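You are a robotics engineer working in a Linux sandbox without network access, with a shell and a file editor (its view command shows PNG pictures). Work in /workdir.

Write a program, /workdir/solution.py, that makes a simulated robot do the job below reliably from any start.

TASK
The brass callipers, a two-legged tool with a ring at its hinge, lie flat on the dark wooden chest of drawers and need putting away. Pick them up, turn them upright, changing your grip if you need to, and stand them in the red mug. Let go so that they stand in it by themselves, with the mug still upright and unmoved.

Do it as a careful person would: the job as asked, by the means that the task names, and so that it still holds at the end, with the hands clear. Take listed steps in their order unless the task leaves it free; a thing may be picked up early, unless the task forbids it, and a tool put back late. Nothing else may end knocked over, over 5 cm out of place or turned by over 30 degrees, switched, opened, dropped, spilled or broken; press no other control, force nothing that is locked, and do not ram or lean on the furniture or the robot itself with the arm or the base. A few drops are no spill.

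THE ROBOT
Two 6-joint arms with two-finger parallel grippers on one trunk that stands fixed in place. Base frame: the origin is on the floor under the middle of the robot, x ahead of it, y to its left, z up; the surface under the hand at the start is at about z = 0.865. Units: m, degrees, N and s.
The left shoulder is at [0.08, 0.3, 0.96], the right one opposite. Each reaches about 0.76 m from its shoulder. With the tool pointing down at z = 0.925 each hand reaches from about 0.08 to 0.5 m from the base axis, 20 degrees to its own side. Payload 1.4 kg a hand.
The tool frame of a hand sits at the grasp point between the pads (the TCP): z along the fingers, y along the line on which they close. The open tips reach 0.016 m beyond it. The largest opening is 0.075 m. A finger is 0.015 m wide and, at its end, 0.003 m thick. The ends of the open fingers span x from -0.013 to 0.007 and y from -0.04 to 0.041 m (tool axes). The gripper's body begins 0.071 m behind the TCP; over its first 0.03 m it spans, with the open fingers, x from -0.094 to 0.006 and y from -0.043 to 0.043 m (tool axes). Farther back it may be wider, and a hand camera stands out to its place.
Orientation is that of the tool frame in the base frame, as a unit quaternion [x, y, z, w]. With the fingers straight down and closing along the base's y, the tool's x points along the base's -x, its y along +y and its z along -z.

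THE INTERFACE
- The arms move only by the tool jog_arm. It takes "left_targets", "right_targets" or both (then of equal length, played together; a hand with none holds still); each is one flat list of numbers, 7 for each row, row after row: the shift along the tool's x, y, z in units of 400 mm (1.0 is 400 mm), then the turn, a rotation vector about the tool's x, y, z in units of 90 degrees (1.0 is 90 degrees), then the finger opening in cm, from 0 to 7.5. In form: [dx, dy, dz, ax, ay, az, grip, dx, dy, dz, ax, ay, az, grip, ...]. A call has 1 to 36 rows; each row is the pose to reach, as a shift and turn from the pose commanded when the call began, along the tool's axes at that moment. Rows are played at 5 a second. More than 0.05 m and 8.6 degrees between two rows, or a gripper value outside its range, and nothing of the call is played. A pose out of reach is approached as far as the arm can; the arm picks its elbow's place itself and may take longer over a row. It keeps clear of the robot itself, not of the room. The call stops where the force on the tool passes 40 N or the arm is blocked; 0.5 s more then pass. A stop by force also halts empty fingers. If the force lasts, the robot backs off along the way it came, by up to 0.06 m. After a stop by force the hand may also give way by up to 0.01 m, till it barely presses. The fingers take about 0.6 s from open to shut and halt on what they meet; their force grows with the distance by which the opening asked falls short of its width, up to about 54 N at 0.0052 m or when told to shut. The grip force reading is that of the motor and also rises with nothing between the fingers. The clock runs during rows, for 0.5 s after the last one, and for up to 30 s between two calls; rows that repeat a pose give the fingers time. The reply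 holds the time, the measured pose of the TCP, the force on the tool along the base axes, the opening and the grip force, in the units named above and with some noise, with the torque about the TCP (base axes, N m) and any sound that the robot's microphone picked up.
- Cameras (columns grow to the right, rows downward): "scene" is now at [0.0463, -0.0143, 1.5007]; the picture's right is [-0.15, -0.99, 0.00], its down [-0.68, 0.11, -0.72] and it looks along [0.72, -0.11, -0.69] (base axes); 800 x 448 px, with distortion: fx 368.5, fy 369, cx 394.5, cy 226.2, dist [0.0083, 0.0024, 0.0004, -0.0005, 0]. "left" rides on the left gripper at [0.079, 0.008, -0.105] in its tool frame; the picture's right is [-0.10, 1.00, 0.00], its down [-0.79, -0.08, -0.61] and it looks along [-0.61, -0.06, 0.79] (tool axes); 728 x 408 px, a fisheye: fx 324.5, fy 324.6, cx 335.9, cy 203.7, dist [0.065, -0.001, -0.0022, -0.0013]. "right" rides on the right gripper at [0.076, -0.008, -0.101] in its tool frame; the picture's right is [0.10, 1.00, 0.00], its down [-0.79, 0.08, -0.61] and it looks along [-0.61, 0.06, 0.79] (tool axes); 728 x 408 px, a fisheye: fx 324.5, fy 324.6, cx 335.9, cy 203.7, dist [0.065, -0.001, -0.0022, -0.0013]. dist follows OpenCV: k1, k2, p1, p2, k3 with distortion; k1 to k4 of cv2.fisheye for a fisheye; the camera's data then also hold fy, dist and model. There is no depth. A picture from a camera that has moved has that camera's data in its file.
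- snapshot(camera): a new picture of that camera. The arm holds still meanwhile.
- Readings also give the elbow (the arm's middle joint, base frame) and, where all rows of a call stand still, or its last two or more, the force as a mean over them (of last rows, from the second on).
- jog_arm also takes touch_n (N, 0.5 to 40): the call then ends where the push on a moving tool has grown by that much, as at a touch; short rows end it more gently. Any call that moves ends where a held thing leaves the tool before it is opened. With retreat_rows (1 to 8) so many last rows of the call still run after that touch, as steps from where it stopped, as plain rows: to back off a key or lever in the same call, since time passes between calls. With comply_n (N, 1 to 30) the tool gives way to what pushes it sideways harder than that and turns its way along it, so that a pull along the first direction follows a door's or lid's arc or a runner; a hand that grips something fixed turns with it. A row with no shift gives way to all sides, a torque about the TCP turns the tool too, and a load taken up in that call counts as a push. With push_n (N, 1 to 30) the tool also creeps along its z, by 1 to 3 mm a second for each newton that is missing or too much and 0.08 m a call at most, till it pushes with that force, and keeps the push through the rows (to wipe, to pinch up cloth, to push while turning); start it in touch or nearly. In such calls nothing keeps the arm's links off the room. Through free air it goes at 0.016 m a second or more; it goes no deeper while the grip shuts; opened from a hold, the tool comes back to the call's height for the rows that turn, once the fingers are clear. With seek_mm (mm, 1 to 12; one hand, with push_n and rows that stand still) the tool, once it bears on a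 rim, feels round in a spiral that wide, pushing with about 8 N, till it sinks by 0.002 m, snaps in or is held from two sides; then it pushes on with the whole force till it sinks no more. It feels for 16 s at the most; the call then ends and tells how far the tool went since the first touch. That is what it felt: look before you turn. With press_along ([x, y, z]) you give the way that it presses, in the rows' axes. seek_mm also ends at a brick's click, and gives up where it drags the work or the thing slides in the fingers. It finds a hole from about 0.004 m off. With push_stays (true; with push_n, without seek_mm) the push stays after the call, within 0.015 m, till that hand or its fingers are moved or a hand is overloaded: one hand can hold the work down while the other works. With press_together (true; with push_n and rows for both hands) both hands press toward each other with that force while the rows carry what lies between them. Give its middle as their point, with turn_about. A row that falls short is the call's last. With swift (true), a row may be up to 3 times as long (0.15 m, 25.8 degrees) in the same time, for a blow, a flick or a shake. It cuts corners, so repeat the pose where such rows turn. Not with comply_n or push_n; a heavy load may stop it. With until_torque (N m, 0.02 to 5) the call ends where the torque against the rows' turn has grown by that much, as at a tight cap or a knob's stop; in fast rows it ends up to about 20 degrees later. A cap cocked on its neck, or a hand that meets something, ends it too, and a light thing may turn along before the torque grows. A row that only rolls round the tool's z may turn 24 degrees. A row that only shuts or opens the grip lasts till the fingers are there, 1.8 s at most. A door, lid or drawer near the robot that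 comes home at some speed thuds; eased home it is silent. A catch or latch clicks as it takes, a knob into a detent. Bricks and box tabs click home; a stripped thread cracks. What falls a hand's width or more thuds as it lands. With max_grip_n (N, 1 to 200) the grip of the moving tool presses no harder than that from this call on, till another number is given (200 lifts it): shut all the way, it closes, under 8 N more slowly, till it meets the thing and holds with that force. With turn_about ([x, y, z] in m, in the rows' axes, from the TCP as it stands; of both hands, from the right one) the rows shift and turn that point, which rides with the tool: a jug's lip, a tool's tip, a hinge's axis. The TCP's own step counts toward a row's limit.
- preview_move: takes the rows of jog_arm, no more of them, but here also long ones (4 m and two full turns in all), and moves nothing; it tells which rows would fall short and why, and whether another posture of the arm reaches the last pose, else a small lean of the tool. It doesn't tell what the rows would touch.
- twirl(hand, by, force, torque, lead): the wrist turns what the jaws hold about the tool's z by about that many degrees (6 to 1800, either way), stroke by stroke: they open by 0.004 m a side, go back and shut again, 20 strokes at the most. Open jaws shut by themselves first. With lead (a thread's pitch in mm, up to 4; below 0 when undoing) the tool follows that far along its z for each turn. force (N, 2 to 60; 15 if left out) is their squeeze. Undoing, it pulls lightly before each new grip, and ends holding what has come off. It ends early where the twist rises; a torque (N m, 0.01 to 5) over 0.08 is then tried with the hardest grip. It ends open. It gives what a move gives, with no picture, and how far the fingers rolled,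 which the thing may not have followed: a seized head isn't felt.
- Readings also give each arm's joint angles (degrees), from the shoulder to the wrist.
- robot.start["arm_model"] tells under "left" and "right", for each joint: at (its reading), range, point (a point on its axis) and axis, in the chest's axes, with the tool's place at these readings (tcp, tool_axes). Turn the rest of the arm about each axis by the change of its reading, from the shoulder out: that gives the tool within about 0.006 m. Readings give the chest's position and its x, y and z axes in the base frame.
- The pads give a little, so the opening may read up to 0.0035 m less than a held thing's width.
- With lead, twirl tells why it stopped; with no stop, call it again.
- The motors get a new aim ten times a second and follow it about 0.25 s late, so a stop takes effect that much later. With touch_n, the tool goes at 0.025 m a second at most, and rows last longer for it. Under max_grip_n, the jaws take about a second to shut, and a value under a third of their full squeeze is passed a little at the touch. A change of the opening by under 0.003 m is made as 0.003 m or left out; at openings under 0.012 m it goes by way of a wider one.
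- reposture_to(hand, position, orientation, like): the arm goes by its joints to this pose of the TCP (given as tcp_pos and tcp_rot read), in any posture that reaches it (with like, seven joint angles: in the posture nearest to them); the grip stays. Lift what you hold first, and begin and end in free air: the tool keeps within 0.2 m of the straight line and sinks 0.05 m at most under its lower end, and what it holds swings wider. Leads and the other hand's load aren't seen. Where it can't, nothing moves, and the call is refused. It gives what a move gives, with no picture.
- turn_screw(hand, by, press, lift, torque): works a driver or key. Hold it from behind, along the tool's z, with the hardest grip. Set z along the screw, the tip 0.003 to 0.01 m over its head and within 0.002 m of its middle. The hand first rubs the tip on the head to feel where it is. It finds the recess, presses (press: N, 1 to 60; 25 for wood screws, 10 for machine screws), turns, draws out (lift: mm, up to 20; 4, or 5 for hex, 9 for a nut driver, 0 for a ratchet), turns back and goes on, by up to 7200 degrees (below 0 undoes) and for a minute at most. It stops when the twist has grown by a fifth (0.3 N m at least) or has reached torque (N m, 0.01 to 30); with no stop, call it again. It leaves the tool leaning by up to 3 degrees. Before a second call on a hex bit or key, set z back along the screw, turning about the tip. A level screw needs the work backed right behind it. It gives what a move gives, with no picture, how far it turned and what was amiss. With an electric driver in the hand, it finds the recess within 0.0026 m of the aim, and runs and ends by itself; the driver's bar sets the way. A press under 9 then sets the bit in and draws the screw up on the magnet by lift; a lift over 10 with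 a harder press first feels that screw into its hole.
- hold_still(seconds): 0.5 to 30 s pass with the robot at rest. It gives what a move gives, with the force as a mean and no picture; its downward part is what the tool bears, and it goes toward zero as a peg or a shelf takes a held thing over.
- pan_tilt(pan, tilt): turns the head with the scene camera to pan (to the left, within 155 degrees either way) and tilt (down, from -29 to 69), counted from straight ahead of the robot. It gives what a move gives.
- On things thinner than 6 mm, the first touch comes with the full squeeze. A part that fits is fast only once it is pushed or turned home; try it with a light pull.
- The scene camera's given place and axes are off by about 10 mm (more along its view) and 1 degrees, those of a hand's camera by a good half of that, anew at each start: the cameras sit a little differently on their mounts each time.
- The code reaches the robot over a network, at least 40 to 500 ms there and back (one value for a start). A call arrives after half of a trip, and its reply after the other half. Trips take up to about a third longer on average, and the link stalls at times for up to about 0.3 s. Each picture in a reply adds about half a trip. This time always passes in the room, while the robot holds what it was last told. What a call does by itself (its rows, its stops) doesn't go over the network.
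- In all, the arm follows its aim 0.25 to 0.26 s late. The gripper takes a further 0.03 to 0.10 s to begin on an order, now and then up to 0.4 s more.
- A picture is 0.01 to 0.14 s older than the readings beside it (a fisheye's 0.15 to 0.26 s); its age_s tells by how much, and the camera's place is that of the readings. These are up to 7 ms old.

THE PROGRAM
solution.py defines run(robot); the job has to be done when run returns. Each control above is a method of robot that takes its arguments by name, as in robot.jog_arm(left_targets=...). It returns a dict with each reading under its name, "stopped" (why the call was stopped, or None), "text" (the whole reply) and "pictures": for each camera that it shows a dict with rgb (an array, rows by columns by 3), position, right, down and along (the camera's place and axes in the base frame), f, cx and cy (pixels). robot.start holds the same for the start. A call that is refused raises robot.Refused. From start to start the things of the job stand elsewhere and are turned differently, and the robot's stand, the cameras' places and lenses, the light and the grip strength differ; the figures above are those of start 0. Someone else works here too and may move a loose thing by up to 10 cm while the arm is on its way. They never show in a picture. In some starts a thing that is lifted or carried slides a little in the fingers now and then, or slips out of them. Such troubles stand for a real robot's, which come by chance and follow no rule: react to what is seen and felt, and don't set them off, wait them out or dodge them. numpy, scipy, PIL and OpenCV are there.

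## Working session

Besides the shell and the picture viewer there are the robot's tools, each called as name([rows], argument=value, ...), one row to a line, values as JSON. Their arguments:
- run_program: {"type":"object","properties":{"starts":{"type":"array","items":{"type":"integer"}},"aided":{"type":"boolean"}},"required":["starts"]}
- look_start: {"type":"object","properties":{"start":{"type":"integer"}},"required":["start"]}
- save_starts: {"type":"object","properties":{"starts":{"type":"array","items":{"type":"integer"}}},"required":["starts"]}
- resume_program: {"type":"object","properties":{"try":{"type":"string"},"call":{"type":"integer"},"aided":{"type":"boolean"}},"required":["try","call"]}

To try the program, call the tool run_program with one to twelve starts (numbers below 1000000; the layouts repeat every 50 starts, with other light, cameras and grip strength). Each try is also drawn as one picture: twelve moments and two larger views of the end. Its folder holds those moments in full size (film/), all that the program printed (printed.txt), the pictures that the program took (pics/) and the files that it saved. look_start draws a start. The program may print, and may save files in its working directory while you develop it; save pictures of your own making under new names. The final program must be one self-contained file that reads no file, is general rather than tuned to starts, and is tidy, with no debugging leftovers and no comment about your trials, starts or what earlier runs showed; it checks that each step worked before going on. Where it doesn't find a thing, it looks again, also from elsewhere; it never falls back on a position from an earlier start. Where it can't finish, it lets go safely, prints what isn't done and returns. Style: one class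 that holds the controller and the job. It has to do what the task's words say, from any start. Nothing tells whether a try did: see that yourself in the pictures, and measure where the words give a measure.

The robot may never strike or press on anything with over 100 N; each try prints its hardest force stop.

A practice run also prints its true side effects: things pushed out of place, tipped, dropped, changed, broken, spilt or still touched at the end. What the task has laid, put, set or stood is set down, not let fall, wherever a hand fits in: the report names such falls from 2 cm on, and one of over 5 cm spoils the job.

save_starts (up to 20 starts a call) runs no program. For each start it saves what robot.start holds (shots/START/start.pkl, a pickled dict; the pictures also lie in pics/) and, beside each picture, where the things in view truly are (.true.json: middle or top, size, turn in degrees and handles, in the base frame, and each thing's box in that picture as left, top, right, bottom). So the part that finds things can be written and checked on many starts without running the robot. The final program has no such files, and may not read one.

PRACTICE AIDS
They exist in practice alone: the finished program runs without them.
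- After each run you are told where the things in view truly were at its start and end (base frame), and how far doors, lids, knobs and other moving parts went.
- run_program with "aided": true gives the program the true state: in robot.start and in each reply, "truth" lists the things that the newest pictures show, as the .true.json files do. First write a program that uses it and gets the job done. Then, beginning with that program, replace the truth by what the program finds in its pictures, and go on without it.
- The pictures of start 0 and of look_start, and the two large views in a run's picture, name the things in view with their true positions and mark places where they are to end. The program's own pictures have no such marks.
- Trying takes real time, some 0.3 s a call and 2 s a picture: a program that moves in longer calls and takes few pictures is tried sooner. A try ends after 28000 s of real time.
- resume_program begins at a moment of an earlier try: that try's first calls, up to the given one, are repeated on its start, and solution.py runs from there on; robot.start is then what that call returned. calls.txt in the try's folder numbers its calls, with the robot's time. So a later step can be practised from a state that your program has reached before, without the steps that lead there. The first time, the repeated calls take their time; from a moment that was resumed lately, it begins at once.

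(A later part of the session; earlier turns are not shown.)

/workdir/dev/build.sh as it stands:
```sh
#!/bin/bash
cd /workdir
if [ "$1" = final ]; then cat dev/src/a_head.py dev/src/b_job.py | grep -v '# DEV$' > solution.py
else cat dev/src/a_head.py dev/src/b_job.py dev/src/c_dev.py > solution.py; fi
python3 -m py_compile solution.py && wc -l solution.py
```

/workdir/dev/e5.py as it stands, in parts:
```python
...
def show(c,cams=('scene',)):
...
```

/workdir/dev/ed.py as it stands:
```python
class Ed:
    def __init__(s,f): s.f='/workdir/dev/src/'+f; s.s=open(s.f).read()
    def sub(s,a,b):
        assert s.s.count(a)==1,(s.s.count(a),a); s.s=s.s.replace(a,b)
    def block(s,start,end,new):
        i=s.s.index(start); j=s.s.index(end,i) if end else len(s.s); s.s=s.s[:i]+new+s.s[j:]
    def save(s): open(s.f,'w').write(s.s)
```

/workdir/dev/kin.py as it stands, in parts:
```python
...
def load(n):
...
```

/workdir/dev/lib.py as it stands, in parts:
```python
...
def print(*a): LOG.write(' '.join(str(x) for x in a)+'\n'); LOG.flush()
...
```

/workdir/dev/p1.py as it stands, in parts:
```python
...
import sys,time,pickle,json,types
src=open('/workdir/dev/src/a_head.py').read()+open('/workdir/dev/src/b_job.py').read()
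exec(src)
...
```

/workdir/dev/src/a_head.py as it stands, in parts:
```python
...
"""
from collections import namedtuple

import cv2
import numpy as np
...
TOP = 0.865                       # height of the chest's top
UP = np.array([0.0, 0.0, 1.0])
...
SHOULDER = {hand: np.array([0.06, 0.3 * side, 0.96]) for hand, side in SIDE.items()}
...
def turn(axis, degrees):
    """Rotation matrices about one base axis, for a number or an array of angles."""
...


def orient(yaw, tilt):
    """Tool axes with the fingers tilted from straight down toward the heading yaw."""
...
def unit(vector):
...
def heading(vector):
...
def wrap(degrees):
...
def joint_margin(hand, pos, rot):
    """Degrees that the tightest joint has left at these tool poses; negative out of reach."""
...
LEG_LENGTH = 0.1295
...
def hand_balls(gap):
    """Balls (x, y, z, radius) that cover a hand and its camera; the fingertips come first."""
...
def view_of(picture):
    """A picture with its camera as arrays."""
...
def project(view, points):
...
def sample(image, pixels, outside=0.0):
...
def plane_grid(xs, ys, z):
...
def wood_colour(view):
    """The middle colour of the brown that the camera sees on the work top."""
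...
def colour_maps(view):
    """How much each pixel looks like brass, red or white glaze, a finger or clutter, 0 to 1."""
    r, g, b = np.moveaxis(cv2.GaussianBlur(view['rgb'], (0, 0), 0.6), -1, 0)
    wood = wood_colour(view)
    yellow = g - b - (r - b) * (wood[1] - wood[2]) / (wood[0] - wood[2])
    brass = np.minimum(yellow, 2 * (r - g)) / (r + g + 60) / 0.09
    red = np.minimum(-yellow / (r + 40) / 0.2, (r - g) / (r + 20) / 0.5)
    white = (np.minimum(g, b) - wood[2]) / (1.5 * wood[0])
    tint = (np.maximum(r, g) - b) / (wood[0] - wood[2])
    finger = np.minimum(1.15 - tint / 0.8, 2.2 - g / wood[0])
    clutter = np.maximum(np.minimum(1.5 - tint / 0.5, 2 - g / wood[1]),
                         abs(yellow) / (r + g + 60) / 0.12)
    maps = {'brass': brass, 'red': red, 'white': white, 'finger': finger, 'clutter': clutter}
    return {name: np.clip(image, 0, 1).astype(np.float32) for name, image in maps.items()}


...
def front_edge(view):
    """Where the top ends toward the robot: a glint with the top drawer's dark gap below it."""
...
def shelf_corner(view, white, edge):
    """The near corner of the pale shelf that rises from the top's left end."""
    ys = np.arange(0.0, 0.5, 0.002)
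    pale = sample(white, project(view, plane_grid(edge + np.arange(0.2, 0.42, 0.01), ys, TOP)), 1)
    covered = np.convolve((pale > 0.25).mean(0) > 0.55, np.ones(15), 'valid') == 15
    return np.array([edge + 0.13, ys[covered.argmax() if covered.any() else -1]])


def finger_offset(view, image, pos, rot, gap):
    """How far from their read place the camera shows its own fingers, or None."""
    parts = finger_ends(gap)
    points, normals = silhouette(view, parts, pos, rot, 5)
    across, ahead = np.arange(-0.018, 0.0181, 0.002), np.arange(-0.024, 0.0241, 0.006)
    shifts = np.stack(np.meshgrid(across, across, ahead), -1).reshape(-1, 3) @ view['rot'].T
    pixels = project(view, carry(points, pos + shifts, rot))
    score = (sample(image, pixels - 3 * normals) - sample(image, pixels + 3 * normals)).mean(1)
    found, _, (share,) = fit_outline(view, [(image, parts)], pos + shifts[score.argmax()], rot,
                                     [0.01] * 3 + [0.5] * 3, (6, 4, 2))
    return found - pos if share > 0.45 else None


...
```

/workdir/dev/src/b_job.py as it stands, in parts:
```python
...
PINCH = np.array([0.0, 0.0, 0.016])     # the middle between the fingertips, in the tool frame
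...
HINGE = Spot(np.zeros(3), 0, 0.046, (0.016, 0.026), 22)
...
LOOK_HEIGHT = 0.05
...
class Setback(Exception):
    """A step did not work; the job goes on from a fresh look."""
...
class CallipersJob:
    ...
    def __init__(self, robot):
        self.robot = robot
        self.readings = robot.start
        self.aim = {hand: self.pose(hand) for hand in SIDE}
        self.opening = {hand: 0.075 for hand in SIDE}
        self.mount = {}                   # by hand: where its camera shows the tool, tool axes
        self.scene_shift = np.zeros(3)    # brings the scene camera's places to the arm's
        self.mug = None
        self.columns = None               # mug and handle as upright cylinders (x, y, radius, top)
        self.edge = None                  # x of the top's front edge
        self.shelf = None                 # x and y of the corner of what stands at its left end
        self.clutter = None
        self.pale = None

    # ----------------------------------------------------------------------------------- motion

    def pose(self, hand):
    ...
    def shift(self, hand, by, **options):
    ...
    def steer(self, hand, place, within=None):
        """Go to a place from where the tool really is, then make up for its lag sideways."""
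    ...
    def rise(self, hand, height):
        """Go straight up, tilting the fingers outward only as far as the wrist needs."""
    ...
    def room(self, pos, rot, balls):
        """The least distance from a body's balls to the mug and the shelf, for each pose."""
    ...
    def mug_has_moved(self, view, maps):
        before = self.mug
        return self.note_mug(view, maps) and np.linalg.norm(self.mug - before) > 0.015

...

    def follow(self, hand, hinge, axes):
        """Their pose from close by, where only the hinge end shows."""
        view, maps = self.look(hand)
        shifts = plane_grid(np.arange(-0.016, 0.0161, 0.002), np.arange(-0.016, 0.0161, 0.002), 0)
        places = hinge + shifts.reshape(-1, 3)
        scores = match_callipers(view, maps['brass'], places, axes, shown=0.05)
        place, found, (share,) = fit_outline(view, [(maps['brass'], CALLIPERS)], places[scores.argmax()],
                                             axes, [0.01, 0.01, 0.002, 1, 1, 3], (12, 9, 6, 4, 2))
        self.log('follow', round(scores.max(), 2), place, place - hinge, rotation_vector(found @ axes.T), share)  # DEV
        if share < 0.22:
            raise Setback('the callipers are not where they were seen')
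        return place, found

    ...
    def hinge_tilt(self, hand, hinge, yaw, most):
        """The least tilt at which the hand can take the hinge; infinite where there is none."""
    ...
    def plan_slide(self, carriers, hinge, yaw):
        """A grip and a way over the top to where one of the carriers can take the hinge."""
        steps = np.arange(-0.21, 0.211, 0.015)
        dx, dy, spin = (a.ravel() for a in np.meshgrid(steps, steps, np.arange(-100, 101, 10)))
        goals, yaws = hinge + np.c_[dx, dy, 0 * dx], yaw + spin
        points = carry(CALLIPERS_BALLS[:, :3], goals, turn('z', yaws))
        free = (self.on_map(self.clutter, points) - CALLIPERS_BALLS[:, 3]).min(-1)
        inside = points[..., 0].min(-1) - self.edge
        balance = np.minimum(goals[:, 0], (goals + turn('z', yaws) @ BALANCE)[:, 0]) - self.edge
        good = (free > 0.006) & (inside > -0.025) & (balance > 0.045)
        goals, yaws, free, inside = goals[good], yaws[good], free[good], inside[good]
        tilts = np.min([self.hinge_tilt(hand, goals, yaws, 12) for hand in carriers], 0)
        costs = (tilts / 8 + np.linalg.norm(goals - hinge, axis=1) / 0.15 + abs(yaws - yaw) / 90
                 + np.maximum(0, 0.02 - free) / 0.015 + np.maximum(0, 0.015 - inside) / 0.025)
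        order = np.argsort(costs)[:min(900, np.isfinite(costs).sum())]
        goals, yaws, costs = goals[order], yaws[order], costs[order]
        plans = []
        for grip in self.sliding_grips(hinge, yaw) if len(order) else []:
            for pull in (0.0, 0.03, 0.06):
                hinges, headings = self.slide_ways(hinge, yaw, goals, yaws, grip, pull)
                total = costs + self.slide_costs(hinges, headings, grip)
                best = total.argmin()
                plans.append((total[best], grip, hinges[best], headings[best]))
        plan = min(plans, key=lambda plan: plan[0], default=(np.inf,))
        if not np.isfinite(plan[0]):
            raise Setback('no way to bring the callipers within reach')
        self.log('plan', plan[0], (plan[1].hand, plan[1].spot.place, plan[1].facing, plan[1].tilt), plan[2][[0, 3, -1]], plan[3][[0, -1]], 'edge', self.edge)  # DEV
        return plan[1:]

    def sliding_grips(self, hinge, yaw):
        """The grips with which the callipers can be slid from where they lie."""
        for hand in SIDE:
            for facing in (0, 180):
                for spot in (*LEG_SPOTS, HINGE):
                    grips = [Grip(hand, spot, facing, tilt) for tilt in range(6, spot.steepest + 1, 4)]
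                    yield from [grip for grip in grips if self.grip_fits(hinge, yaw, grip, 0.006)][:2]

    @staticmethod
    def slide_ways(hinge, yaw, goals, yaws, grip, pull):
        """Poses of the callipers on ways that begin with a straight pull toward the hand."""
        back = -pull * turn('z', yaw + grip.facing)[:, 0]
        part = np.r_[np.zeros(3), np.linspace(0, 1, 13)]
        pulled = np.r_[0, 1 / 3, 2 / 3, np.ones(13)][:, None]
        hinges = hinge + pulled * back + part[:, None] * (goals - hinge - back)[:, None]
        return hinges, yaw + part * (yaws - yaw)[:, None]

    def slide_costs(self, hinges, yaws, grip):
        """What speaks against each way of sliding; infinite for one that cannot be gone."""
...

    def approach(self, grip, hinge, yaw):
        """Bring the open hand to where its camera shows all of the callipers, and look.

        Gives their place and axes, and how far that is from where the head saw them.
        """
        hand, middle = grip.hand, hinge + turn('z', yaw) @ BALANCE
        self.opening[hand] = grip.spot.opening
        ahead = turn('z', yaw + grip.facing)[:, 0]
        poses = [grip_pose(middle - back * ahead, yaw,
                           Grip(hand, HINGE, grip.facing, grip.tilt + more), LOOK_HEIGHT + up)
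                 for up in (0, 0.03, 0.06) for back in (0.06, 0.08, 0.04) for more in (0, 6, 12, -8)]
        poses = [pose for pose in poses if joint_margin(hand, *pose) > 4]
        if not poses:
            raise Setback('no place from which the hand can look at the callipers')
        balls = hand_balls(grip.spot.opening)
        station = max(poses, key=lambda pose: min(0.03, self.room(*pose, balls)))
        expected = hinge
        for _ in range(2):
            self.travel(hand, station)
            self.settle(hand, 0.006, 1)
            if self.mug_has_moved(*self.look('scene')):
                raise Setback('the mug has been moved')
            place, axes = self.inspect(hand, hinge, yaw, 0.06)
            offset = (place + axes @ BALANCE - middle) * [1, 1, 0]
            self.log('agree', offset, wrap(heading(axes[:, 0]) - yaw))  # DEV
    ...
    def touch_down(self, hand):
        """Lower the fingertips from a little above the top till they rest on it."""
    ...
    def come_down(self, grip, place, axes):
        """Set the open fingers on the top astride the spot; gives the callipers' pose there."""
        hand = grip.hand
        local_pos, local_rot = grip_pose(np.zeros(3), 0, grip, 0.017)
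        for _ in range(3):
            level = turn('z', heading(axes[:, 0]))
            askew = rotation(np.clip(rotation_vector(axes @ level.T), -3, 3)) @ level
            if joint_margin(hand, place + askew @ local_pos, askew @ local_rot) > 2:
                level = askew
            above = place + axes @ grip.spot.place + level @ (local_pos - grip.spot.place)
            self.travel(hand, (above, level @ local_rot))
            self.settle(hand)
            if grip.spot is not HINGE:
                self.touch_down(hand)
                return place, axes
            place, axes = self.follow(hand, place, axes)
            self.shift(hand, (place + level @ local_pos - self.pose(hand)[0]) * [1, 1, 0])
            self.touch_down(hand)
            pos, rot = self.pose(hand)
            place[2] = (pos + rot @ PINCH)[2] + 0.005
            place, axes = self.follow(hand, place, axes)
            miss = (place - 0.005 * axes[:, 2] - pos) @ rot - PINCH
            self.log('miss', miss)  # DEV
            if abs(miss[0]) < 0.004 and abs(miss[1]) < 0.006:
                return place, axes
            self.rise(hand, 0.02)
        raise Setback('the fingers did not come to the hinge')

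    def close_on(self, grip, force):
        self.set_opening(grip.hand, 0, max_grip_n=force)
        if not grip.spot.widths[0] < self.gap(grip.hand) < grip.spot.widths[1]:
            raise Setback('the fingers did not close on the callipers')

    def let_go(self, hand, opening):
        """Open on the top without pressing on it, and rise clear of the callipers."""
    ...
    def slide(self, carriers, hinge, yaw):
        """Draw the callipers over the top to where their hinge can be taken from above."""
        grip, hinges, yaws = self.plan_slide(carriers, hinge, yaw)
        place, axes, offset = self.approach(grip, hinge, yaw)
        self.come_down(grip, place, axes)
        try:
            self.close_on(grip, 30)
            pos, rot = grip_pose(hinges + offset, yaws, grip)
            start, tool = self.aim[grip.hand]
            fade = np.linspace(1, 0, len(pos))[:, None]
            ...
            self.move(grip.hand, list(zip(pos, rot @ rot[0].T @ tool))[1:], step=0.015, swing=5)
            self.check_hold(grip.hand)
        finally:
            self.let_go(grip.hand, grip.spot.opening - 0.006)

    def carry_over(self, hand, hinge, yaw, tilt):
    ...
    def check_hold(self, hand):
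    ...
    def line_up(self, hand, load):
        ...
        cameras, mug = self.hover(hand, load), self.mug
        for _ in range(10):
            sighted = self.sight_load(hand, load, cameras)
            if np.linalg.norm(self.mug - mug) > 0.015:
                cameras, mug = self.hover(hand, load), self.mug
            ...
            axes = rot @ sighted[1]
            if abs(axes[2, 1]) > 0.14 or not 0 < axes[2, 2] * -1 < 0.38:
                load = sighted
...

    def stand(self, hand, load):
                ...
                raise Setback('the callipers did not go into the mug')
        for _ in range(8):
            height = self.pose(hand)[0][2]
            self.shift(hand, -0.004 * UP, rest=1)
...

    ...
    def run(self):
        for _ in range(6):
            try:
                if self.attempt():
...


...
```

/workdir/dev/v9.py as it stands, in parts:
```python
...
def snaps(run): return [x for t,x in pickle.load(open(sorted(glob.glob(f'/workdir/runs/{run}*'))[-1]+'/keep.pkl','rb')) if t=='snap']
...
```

View /workdir/dev/z.png

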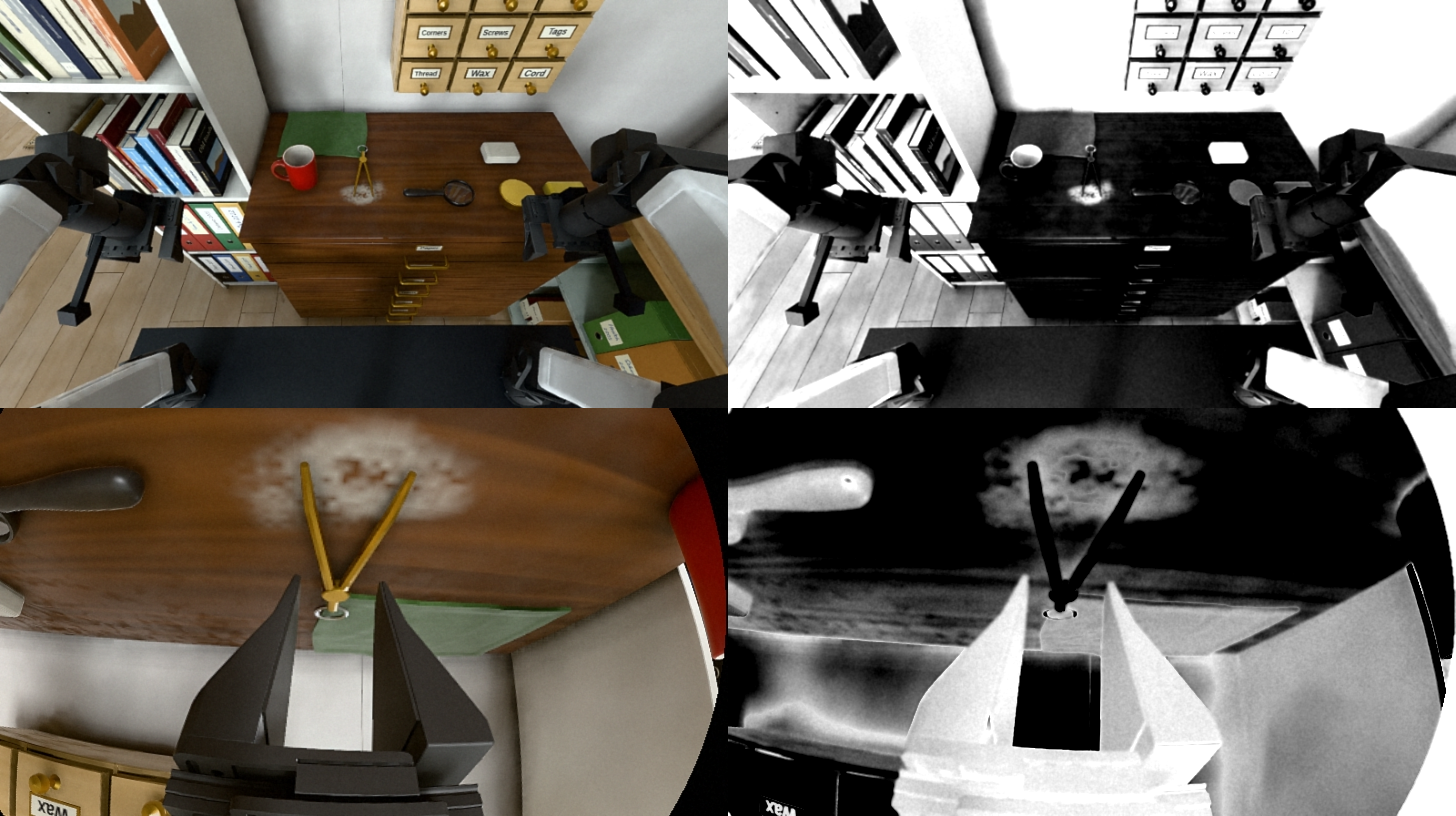

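```bash
cd /workdir; cat > dev/v10.py <<'E'
from v9 import *
import a_head
fo=a_head.fit_outline; last=[0]
def spy(*a):
    r=fo(*a); last[0]=r[2][0]; return r
a_head.fit_outline=spy
def fmap(v,k):
    r,g,b=np.moveaxis(cv2.GaussianBlur(v['rgb'],(0,0),0.6),-1,0); wood=wood_colour(v)
    tint=(np.maximum(r,g)-b)/(wood[0]-wood[2])
    if k==0: f=np.minimum(1.15-tint/0.8,2.2-g/wood[0])
    if k==1: f=np.minimum(1.15-tint/0.8,1.7-g/wood[0])
    if k==2: f=1.5-tint/1.2-0.8*g/wood[0]
    return np.clip(f,0,1).astype(np.float32)
def test(name,pic,st,h='right'):
    v=view_of(pic); R=Rotation.from_quat(st[h+'_tcp_rot']).as_matrix(); out=[]
    for k in range(3):
        o=a_head.finger_offset(v,fmap(v,k),np.array(st[h+'_tcp_pos']),R,st[h+'_finger_gap'])
        out.append('%.2f %-22s'%(last[0],None if o is None else np.round(o@R*1000,1).tolist()))
    print(name,*out)
for run,s in (('011_start0',0),('011_start2',2),('011_start4',4)):
    st=pickle.load(open(f'/workdir/shots/{s}/start.pkl','rb')); test('start%d'%s,st['pictures']['right'],st)
    for x in [x for x in snaps(run) if x['camera']=='right'][:4]: test('  #%3d'%x['n'],x['picture'],x['state'])
print('shelf')
o=[]
for s in range(30):
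    st=pickle.load(open(f'/workdir/shots/{s}/start.pkl','rb')); v=view_of(st['pictures']['scene']); m=colour_maps(v); e=front_edge(v)
    cy=[x for x in json.load(open(f'/workdir/shots/{s}/pics/000_scene.true.json')) if 'callip' in x['name']][0]['centre'][1] if isinstance(json.load(open(f'/workdir/shots/{s}/pics/000_scene.true.json')),list) else 0
    ys=np.arange(0,0.5,0.002); p=np.median(sample(m['white'],project(v,plane_grid(e+np.arange(0.2,0.42,0.01),ys,TOP)),1),0)
    run=ndimage.minimum_filter1d(p,15,origin=-7)
    o.append((s,round(ys[(run>0.75*run[:-15].max()).argmax()]-cy,3),round(float(run[:-15].max()),2),round(float(run[ys<cy+0.27].max()),2)))
print([tuple(map(float,x)) for x in o])
E
cd dev; python3 v10.py
```

```text
start0 0.64 [-9.0, -3.8, 17.0]     0.64 [-9.0, -3.8, 17.0]     0.56 [-9.0, -3.9, 17.6]    
  #  9 0.53 [-8.5, -3.5, 15.8]     0.59 [-8.7, -3.5, 16.2]     0.51 [-8.2, -3.7, 15.5]    
  # 25 0.53 [-8.7, -3.0, 15.9]     0.55 [-8.7, -3.0, 15.9]     0.62 [-9.0, -3.0, 16.8]    
  # 30 0.59 [-8.6, -3.5, 16.4]     0.63 [-8.6, -3.5, 17.0]     0.65 [-8.8, -3.6, 17.2]    
  # 32 0.62 [-9.1, -3.5, 16.7]     0.63 [-9.1, -3.5, 16.7]     0.50 [-9.1, -3.6, 17.0]    
start2 0.64 [-2.3, 0.6, -8.6]      0.64 [-2.3, 0.6, -8.6]      0.62 [-2.3, 0.5, -8.5]     
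  #  9 0.51 [-1.7, 1.0, -9.3]      0.63 [-2.0, 1.0, -8.6]      0.64 [-1.3, 0.8, -9.9]     
  # 25 0.58 [-2.3, 0.8, -8.8]      0.64 [-2.4, 0.8, -8.6]      0.66 [-2.5, 0.8, -8.5]     
  # 29 0.65 [-2.3, 0.8, -9.2]      0.65 [-2.3, 0.8, -9.4]      0.68 [-2.4, 0.7, -8.9]     
  # 34 0.64 [-2.1, 0.5, -8.9]      0.64 [-2.1, 0.5, -8.9]      0.68 [-2.2, 0.4, -8.7]     
start4 0.67 [0.8, 1.4, -3.4]       0.67 [0.8, 1.4, -3.4]       0.63 [0.8, 1.3, -2.6]      
  #  9 0.36 None                   0.62 [0.8, 1.1, -3.3]       0.63 [1.3, 1.0, -4.0]      
  # 15 0.54 [1.4, 1.3, -3.6]       0.61 [1.0, 1.3, -3.1]       0.64 [1.6, 1.1, -3.9]      
shelf
[(0.0, 0.302, 0.66, 0.22), (1.0, 0.196, 0.81, 0.81), (2.0, 0.206, 0.62, 0.62), (3.0, 0.218, 0.67, 0.67), (4.0, 0.298, 0.66, 0.23), (5.0, 0.266, 0.64, 0.52), (6.0, 0.25, 0.75, 0.73), (7.0, 0.334, 0.7, 0.25), (8.0, 0.324, 0.79, 0.36), (9.0, 0.258, 0.81, 0.69), (10.0, 0.324, 0.55, 0.25), (11.0, 0.234, 0.64, 0.64), (12.0, 0.256, 0.58, 0.48), (13.0, 0.206, 0.76, 0.76), (14.0, 0.322, 0.78, 0.21), (15.0, 0.304, 0.68, 0.35), (16.0, 0.258, 0.65, 0.61), (17.0, 0.266, 0.6, 0.5), (18.0, 0.204, 0.71, 0.71), (19.0, 0.2, 0.7, 0.7), (20.0, 0.256, 0.7, 0.6), (21.0, 0.318, 0.87, 0.38), (22.0, 0.264, 0.68, 0.57), (23.0, 0.266, 0.67, 0.54), (24.0, 0.242, 0.93, 0.91), (25.0, 0.266, 0.63, 0.55), (26.0, 0.24, 0.71, 0.67), (27.0, 0.248, 0.78, 0.75), (28.0, 0.262, 0.7, 0.61), (29.0, 0.264, 0.68, 0.55)]
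```

```bash
cd /workdir; python3 - <<'E'
import sys; sys.path.insert(0,'dev')
from ed import Ed
e=Ed('a_head.py')
e.sub("2.2 - g / wood[0])","1.7 - g / wood[0])")
e.block("    covered = np.convolve","\n\ndef finger_offset",'''    stretch = ndimage.minimum_filter1d(np.median(pale, 0), 15, origin=-7)[:-15]
    return np.array([edge + 0.13, ys[np.argmax(stretch > 0.7 * stretch.max())] - 0.01])
''')
e.save()
e=Ed('b_job.py')
e.sub("not 0 < axes[2, 2] * -1 < 0.38","not 0.03 < axes[2, 2] < 0.4")
e.sub('''        tilts = np.min([self.hinge_tilt(hand, goals, yaws, 12) for hand in carriers], 0)
''','''        tilts = np.full(len(goals), np.inf)
        for hand in carriers:
            farther = goals + 0.02 * unit((goals - SHOULDER[hand]) * [1, 1, 0])
            tilts = np.minimum(tilts, (self.hinge_tilt(hand, goals, yaws, 12)
                                       + self.hinge_tilt(hand, farther, yaws, 16)) / 2)
''')
e.sub('''                total = costs + self.slide_costs(hinges, headings, grip)
''','''                total = costs + self.slide_costs(hinges, headings, grip) + self.misgivings(grip)
''')
e.sub("    @staticmethod\n    def slide_ways",'''    def misgivings(self, grip):
        """A cost for each time that a grip like this one has failed."""
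        return sum(0.7 + 0.7 * (grip.spot is other.spot) for other in self.failed_grips
                   if (other.hand, other.facing) == (grip.hand, grip.facing))

    @staticmethod
    def slide_ways''')
e.sub("        self.pale = None\n","        self.pale = None\n        self.failed_grips = []\n")
e.block("        ahead = turn('z', yaw + grip.facing)","        expected = hinge",'''        station = self.station(grip, middle, yaw + grip.facing)
''')
e.sub("    def approach(",'''    def station(self, grip, middle, way):
        """A pose from which the hand's camera shows what lies at a place, best facing this way."""
        outward = heading(middle - SHOULDER[grip.hand])
        balls = hand_balls(grip.spot.opening)
        stations = []
        for part, up, back, more in product((0, 0.3, 0.6, 1), (0, 0.03, 0.06), (0.06, 0.08, 0.04),
                                            (0, 6, 12, -8)):
            facing = way + part * wrap(outward - way)
            rot = orient(facing, grip.tilt + more)
            pos = middle - back * turn('z', facing)[:, 0] + (LOOK_HEIGHT + up) * UP - rot @ PINCH
            if joint_margin(grip.hand, pos, rot) > 4:
                stations.append((min(0.03, self.room(pos, rot, balls)) - 0.01 * part, (pos, rot)))
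        if not stations:
            raise Setback('no place from which the hand can look at the callipers')
        return max(stations, key=lambda station: station[0])[1]

    def approach(''')
e.sub("np.linalg.norm(self.mug - before) > 0.015","np.linalg.norm(self.mug - before) > 0.008")
e.sub('''    def follow(self, hand, hinge, axes):
        """Their pose from close by, where only the hinge end shows."""
''','''    def follow(self, hand, hinge, axes, shown):
        """Their pose from close by, where only so much of the legs is sure to show."""
''')
e.sub("places, axes, shown=0.05)","places, axes, shown)")
e.block("            if grip.spot is not HINGE:","    def close_on",'''            place, axes = self.follow(hand, place, axes, shown)
            above = place + axes @ grip.spot.place + level @ (local_pos - grip.spot.place)
            self.shift(hand, (above - self.pose(hand)[0]) * [1, 1, 0])
            self.touch_down(hand)
            if grip.spot is not HINGE:
                return place, axes
            pos, rot = self.pose(hand)
            place[2] = (pos + rot @ PINCH)[2] + 0.005
            place, axes = self.follow(hand, place, axes, shown)
            miss = (place - 0.005 * axes[:, 2] - pos) @ rot - PINCH
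            self.log('miss', miss)  # DEV
            if abs(miss[0]) < 0.004 and abs(miss[1]) < 0.006:
                return place, axes
            self.rise(hand, 0.02)
        raise Setback('the fingers did not come to the hinge')

''')
e.sub("        hand = grip.hand\n        local_pos","        hand, shown = grip.hand, 0.05 if grip.spot is HINGE else LEG_LENGTH\n        local_pos")
e.sub('''        place, axes, offset = self.approach(grip, hinge, yaw)
        self.come_down''','''        self.failed_grips.append(grip)
        place, axes, offset = self.approach(grip, hinge, yaw)
        self.come_down''')
e.sub('''            self.check_hold(grip.hand)
        finally:
            self.let_go(grip.hand, grip.spot.opening - 0.006)
''','''            self.steer(grip.hand, np.r_[pos[-1, :2], self.pose(grip.hand)[0][2]])
            self.check_hold(grip.hand)
        finally:
            self.let_go(grip.hand, grip.spot.opening - 0.006)
        self.failed_grips.clear()
''')
e.sub("for _ in range(6):\n            try","for _ in range(5):\n            try")
e.sub("        for _ in range(10):\n            sighted","        for _ in range(8):\n            sighted")
e.save()
e=Ed('a_head.py'); e.sub("from collections import namedtuple\n","from collections import namedtuple\nfrom itertools import product\n"); e.save()
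E
dev/build.sh; (python3 dev/p1.py 3 4 7 8 9 10 > /tmp/a.txt &  python3 dev/p1.py 11 12 15 22 23 29 > /tmp/b.txt; wait); cat /tmp/a.txt /tmp/b.txt
```

```text
1162 solution.py
3 ['left'] no way to bring the callipers within reach
4 ['left', 'right'] inf ('right', [-0.075, -0.0175], 0, 30) shelf v 0.313 from [ 0.651 -0.027] pull 0.0 d [-0.18 -0.06] yaw -70 tilt [inf, 0.0] tips in 11 t 3.8
7 ['left', 'right'] inf ('right', [-0.09, -0.02], 0, 26) shelf v 0.327 from [ 0.637 -0.005] pull 0.0 d [-0.12  -0.075] yaw 20 tilt [inf, 12.0] tips in 18 t 11.1
8 ['left'] inf ('right', [-0.09, -0.02], 0, 22) shelf v 0.323 from [ 0.629 -0.011] pull 0.06 d [-0.165  0.06 ] yaw 70 tilt [0.0] tips in 30 t 5.9
9 ['left', 'right'] inf ('right', [-0.075, -0.0175], 0, 30) shelf v 0.308 from [ 0.669 -0.062] pull 0.0 d [-0.18  -0.045] yaw -71 tilt [inf, 0.0] tips in 8 t 9.7
10 ['left', 'right'] inf ('right', [-0.09, -0.02], 0, 22) shelf v 0.321 from [ 0.623 -0.009] pull 0.0 d [-0.165 -0.045] yaw -59 tilt [inf, 0.0] tips in 7 t 25.4
11 ['left'] no way to bring the callipers within reach
12 ['left', 'right'] inf ('right', [-0.09, -0.02], 0, 26) shelf v 0.308 from [ 0.672 -0.066] pull 0.0 d [-0.135 -0.075] yaw 40 tilt [inf, 12.0] tips in 3 t 2.8
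15 ['left', 'right'] inf ('right', [-0.09, -0.02], 0, 30) shelf v 0.317 from [ 0.673 -0.023] pull 0.06 d [-0.21  -0.075] yaw 90 tilt [inf, 0.0] tips in 23 t 3.6
22 ['left', 'right'] inf ('right', [-0.09, -0.02], 0, 22) shelf v 0.309 from [ 0.654 -0.057] pull 0.0 d [-0.165 -0.045] yaw -70 tilt [inf, 0.0] tips in 19 t 4.7
23 ['left'] inf ('right', [-0.09, -0.02], 0, 14) shelf v 0.312 from [ 0.618 -0.06 ] pull 0.06 d [-0.165  0.09 ] yaw 70 tilt [0.0] tips in 23 t 3.2
29 ['left'] inf ('right', [-0.09, -0.02], 0, 26) shelf v 0.311 from [ 0.67  -0.059] pull 0.06 d [-0.195  0.105] yaw 80 tilt [0.0] tips in 15 t 1.4
```

run_program(starts=[2,4,8], aided=true)

```text
start 2: the program ran to its end; ended at 123 s after 75 calls; force stops 0; side effects: none; picture: runs/012_start2/film.png
truly, at the start (base frame, m): brass map callipers middle [0.573, -0.12, 0.872], turned -90.0 degrees; red mug top [0.504, -0.022, 0.872], turned -7.0 degrees; magnifying glass middle [0.49, -0.32, 0.874], turned -90.0 degrees; plan chest paper drawer middle [0.528, -0.29, 0.754], slid to 0.0 (shut 0.0, open 0.344); book middle [0.602, 0.303, 0.9], turned -90.0 degrees; book middle [0.606, 0.332, 0.901], turned -90.0 degrees; wax tin middle [0.48, -0.52, 0.876], turned -90.0 degrees; book middle [0.612, 0.393, 0.911], turned -90.0 degrees; book middle [0.63, 0.363, 0.918], turned -90.0 degrees; book middle [0.607, 0.447, 0.893], turned -90.0 degrees; book middle [0.635, 0.419, 0.914], turned -90.0 degrees; book middle [0.61, 0.473, 0.891], turned -90.0 degrees; plan chest prints drawer middle [0.528, -0.29, 0.632], slid to 0.0 (shut 0.0, open 0.344); book middle [0.625, 0.491, 0.911], turned -90.0 degrees; mug middle [0.522, -0.024, 0.912], turned -7.0 degrees; book middle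 [0.613, 0.507, 0.901], turned -90.0 degrees
truly, at the end (base frame, m): brass map callipers middle [0.515, 0.002, 0.956], turned -25.0 degrees; red mug top [0.504, -0.022, 0.872], turned -7.0 degrees; magnifying glass middle [0.49, -0.32, 0.874], turned -90.0 degrees; wax tin middle [0.48, -0.52, 0.876], turned -90.0 degrees; plan chest paper drawer middle [0.528, -0.29, 0.754], slid to 0.0 (shut 0.0, open 0.344); book middle [0.602, 0.303, 0.9], turned -90.0 degrees; book middle [0.606, 0.332, 0.901], turned -90.0 degrees; book middle [0.612, 0.393, 0.911], turned -90.0 degrees; book middle [0.607, 0.447, 0.893], turned -90.0 degrees; duster middle [0.48, -0.65, 0.88]; book middle [0.63, 0.363, 0.918], turned -90.0 degrees; book middle [0.61, 0.473, 0.891], turned -90.0 degrees; book middle [0.635, 0.419, 0.914], turned -90.0 degrees; book middle [0.613, 0.507, 0.901], turned -90.0 degrees; book middle [0.625, 0.491, 0.911], turned -90.0 degrees; book middle [0.608, 0.534, 0.904], turned -90.0 degrees
truly, parts that move: plan chest paper drawer slides from 0 (shut) to 344 (open) mm: 0 at the start, 0 to 0 on the way, 0 at the end; plan chest prints drawer slides from 0 (shut) to 344 (open) mm: 0 at the start, 0 to 0 on the way, 0 at the end; thread drawer slides from 0 (shut) to 104 (open) mm: 0 at the start, 0 to 0 on the way, 0 at the end; wax drawer slides from 0 (shut) to 104 (open) mm: -0 at the start, -0 to -0 on the way, -0 at the end; corners drawer slides from 0 (shut) to 104 (open) mm: -0 at the start, -0 to -0 on the way, -0 at the end; chalk drawer slides from 0 (shut) to 104 (open) mm: -0 at the start, -0 to -0 on the way, -0 at the end
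The callipers stand in the mug.

start 4: the program ran to its end; ended at 106 s after 67 calls; force stops 0; side effects: map callipers is still touched; picture: runs/012_start4/film.png
truly, at the start (base frame, m): brass map callipers middle [0.623, -0.02, 0.872], turned -90.0 degrees; red mug top [0.487, 0.204, 0.872], turned -129.0 degrees; magnifying glass middle [0.54, -0.22, 0.874], turned -90.0 degrees; wax tin middle [0.53, -0.42, 0.876], turned -90.0 degrees; mug middle [0.476, 0.19, 0.912], turned -129.0 degrees; plan chest paper drawer middle [0.578, -0.19, 0.754], slid to 0.0 (shut 0.0, open 0.344); duster middle [0.53, -0.55, 0.88]; polishing pad middle [0.68, -0.42, 0.88]; plan chest prints drawer middle [0.578, -0.19, 0.632], slid to 0.0 (shut 0.0, open 0.344); book middle [0.652, 0.403, 0.9], turned -90.0 degrees; book middle [0.656, 0.432, 0.901], turned -90.0 degrees; book middle [0.662, 0.493, 0.911], turned -90.0 degrees; book middle [0.68, 0.463, 0.918], turned -90.0 degrees; wax drawer middle [0.776, -0.3, 1.071], slid to -0.0 (shut 0.0, open 0.104); book middle [0.657, 0.547, 0.893], turned -90.0 degrees; plan chest railways drawer middle [0.578, -0.19, 0.51], slid to 0.0 (shut 0.0, open 0.344)
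truly, at the end (base frame, m): brass map callipers middle [0.216, 0.358, 0.968], turned -94.0 degrees; red mug top [0.487, 0.204, 0.872], turned -129.0 degrees; mug middle [0.476, 0.19, 0.912], turned -129.0 degrees; wax tin middle [0.53, -0.42, 0.876], turned -90.0 degrees; magnifying glass middle [0.538, -0.223, 0.874], turned -89.0 degrees; duster middle [0.53, -0.55, 0.88]; book middle [0.652, 0.403, 0.9], turned -90.0 degrees; book middle [0.656, 0.432, 0.901], turned -90.0 degrees; plan chest paper drawer middle [0.578, -0.19, 0.754], slid to 0.0 (shut 0.0, open 0.344); book middle [0.662, 0.493, 0.911], turned -90.0 degrees; polishing pad middle [0.68, -0.42, 0.88]
truly, parts that move: plan chest paper drawer slides from 0 (shut) to 344 (open) mm: 0 at the start, 0 to 0 on the way, 0 at the end; plan chest prints drawer slides from 0 (shut) to 344 (open) mm: 0 at the start, 0 to 0 on the way, 0 at the end; wax drawer slides from 0 (shut) to 104 (open) mm: -0 at the start, -0 to -0 on the way, -0 at the end; plan chest railways drawer slides from 0 (shut) to 344 (open) mm: 0 at the start, 0 to 0 on the way, 0 at the end; thread drawer slides from 0 (shut) to 104 (open) mm: 0 at the start, 0 to 0 on the way, 0 at the end; cord drawer slides from 0 (shut) to 104 (open) mm: -0 at the start, -0 to -0 on the way, -0 at the end; screws drawer slides from 0 (shut) to 104 (open) mm: 0 at the start, 0 to 0 on the way, 0 at the end; corners drawer slides from 0 (shut) to 104 (open) mm: -0 at the start, -0 to -0 on the way, -0 at the end
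Setback: the right arm fell short
Setback: no clear way for the left hand
Setback: the left arm fell short
Setback: no way to bring the callipers within reach
Not done: the callipers do not stand in the mug.

start 8: the program ran to its end; ended at 122 s after 98 calls; force stops 0; side effects: none; picture: runs/012_start8/film.png
truly, at the start (base frame, m): brass map callipers middle [0.573, -0.02, 0.872], turned -90.0 degrees; red mug top [0.541, 0.143, 0.872], turned 102.0 degrees; magnifying glass middle [0.49, -0.22, 0.874], turned -90.0 degrees; wax tin middle [0.48, -0.42, 0.876], turned -90.0 degrees; plan chest paper drawer middle [0.528, -0.19, 0.754], slid to 0.0 (shut 0.0, open 0.344); polishing pad middle [0.63, -0.42, 0.88]; duster middle [0.48, -0.55, 0.88]; mug middle [0.537, 0.161, 0.912], turned 102.0 degrees; plan chest prints drawer middle [0.528, -0.19, 0.632], slid to 0.0 (shut 0.0, open 0.344); book middle [0.602, 0.403, 0.9], turned -90.0 degrees; book middle [0.606, 0.432, 0.901], turned -90.0 degrees; book middle [0.612, 0.493, 0.911], turned -90.0 degrees; book middle [0.63, 0.463, 0.918], turned -90.0 degrees; wax drawer middle [0.726, -0.3, 1.071], slid to -0.0 (shut 0.0, open 0.104); book middle [0.607, 0.547, 0.893], turned -90.0 degrees; cord drawer middle [0.726, -0.431, 1.071], slid to -0.0 (shut 0.0, open 0.104)
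truly, at the end (base frame, m): brass map callipers middle [0.566, 0.134, 0.956], turned -111.0 degrees; red mug top [0.541, 0.143, 0.872], turned 102.0 degrees; wax tin middle [0.48, -0.42, 0.876], turned -90.0 degrees; magnifying glass middle [0.49, -0.22, 0.874], turned -90.0 degrees; duster middle [0.48, -0.55, 0.88]; book middle [0.602, 0.403, 0.9], turned -90.0 degrees; mug middle [0.537, 0.161, 0.912], turned 102.0 degrees; book middle [0.606, 0.432, 0.901], turned -90.0 degrees; book middle [0.612, 0.493, 0.911], turned -90.0 degrees; book middle [0.63, 0.463, 0.918], turned -90.0 degrees; plan chest paper drawer middle [0.528, -0.19, 0.754], slid to 0.0 (shut 0.0, open 0.344); polishing pad middle [0.63, -0.42, 0.88]; book middle [0.607, 0.547, 0.893], turned -90.0 degrees; book middle [0.635, 0.519, 0.914], turned -90.0 degrees; book middle [0.61, 0.573, 0.891], turned -90.0 degrees; book middle [0.625, 0.591, 0.911], turned -90.0 degrees
truly, parts that move: plan chest paper drawer slides from 0 (shut) to 344 (open) mm: 0 at the start, 0 to 0 on the way, 0 at the end; plan chest prints drawer slides from 0 (shut) to 344 (open) mm: 0 at the start, 0 to 0 on the way, 0 at the end; wax drawer slides from 0 (shut) to 104 (open) mm: -0 at the start, -0 to -0 on the way, -0 at the end; cord drawer slides from 0 (shut) to 104 (open) mm: -0 at the start, -0 to -0 on the way, -0 at the end; thread drawer slides from 0 (shut) to 104 (open) mm: 0 at the start, 0 to 0 on the way, 0 at the end; corners drawer slides from 0 (shut) to 104 (open) mm: -0 at the start, -0 to -0 on the way, -0 at the end; plan chest railways drawer slides from 0 (shut) to 344 (open) mm: 0 at the start, 0 to 0 on the way, 0 at the end; chalk drawer slides from 0 (shut) to 104 (open) mm: -0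 at the start, -0 to -0 on the way, -0 at the end
The callipers stand in the mug.
```

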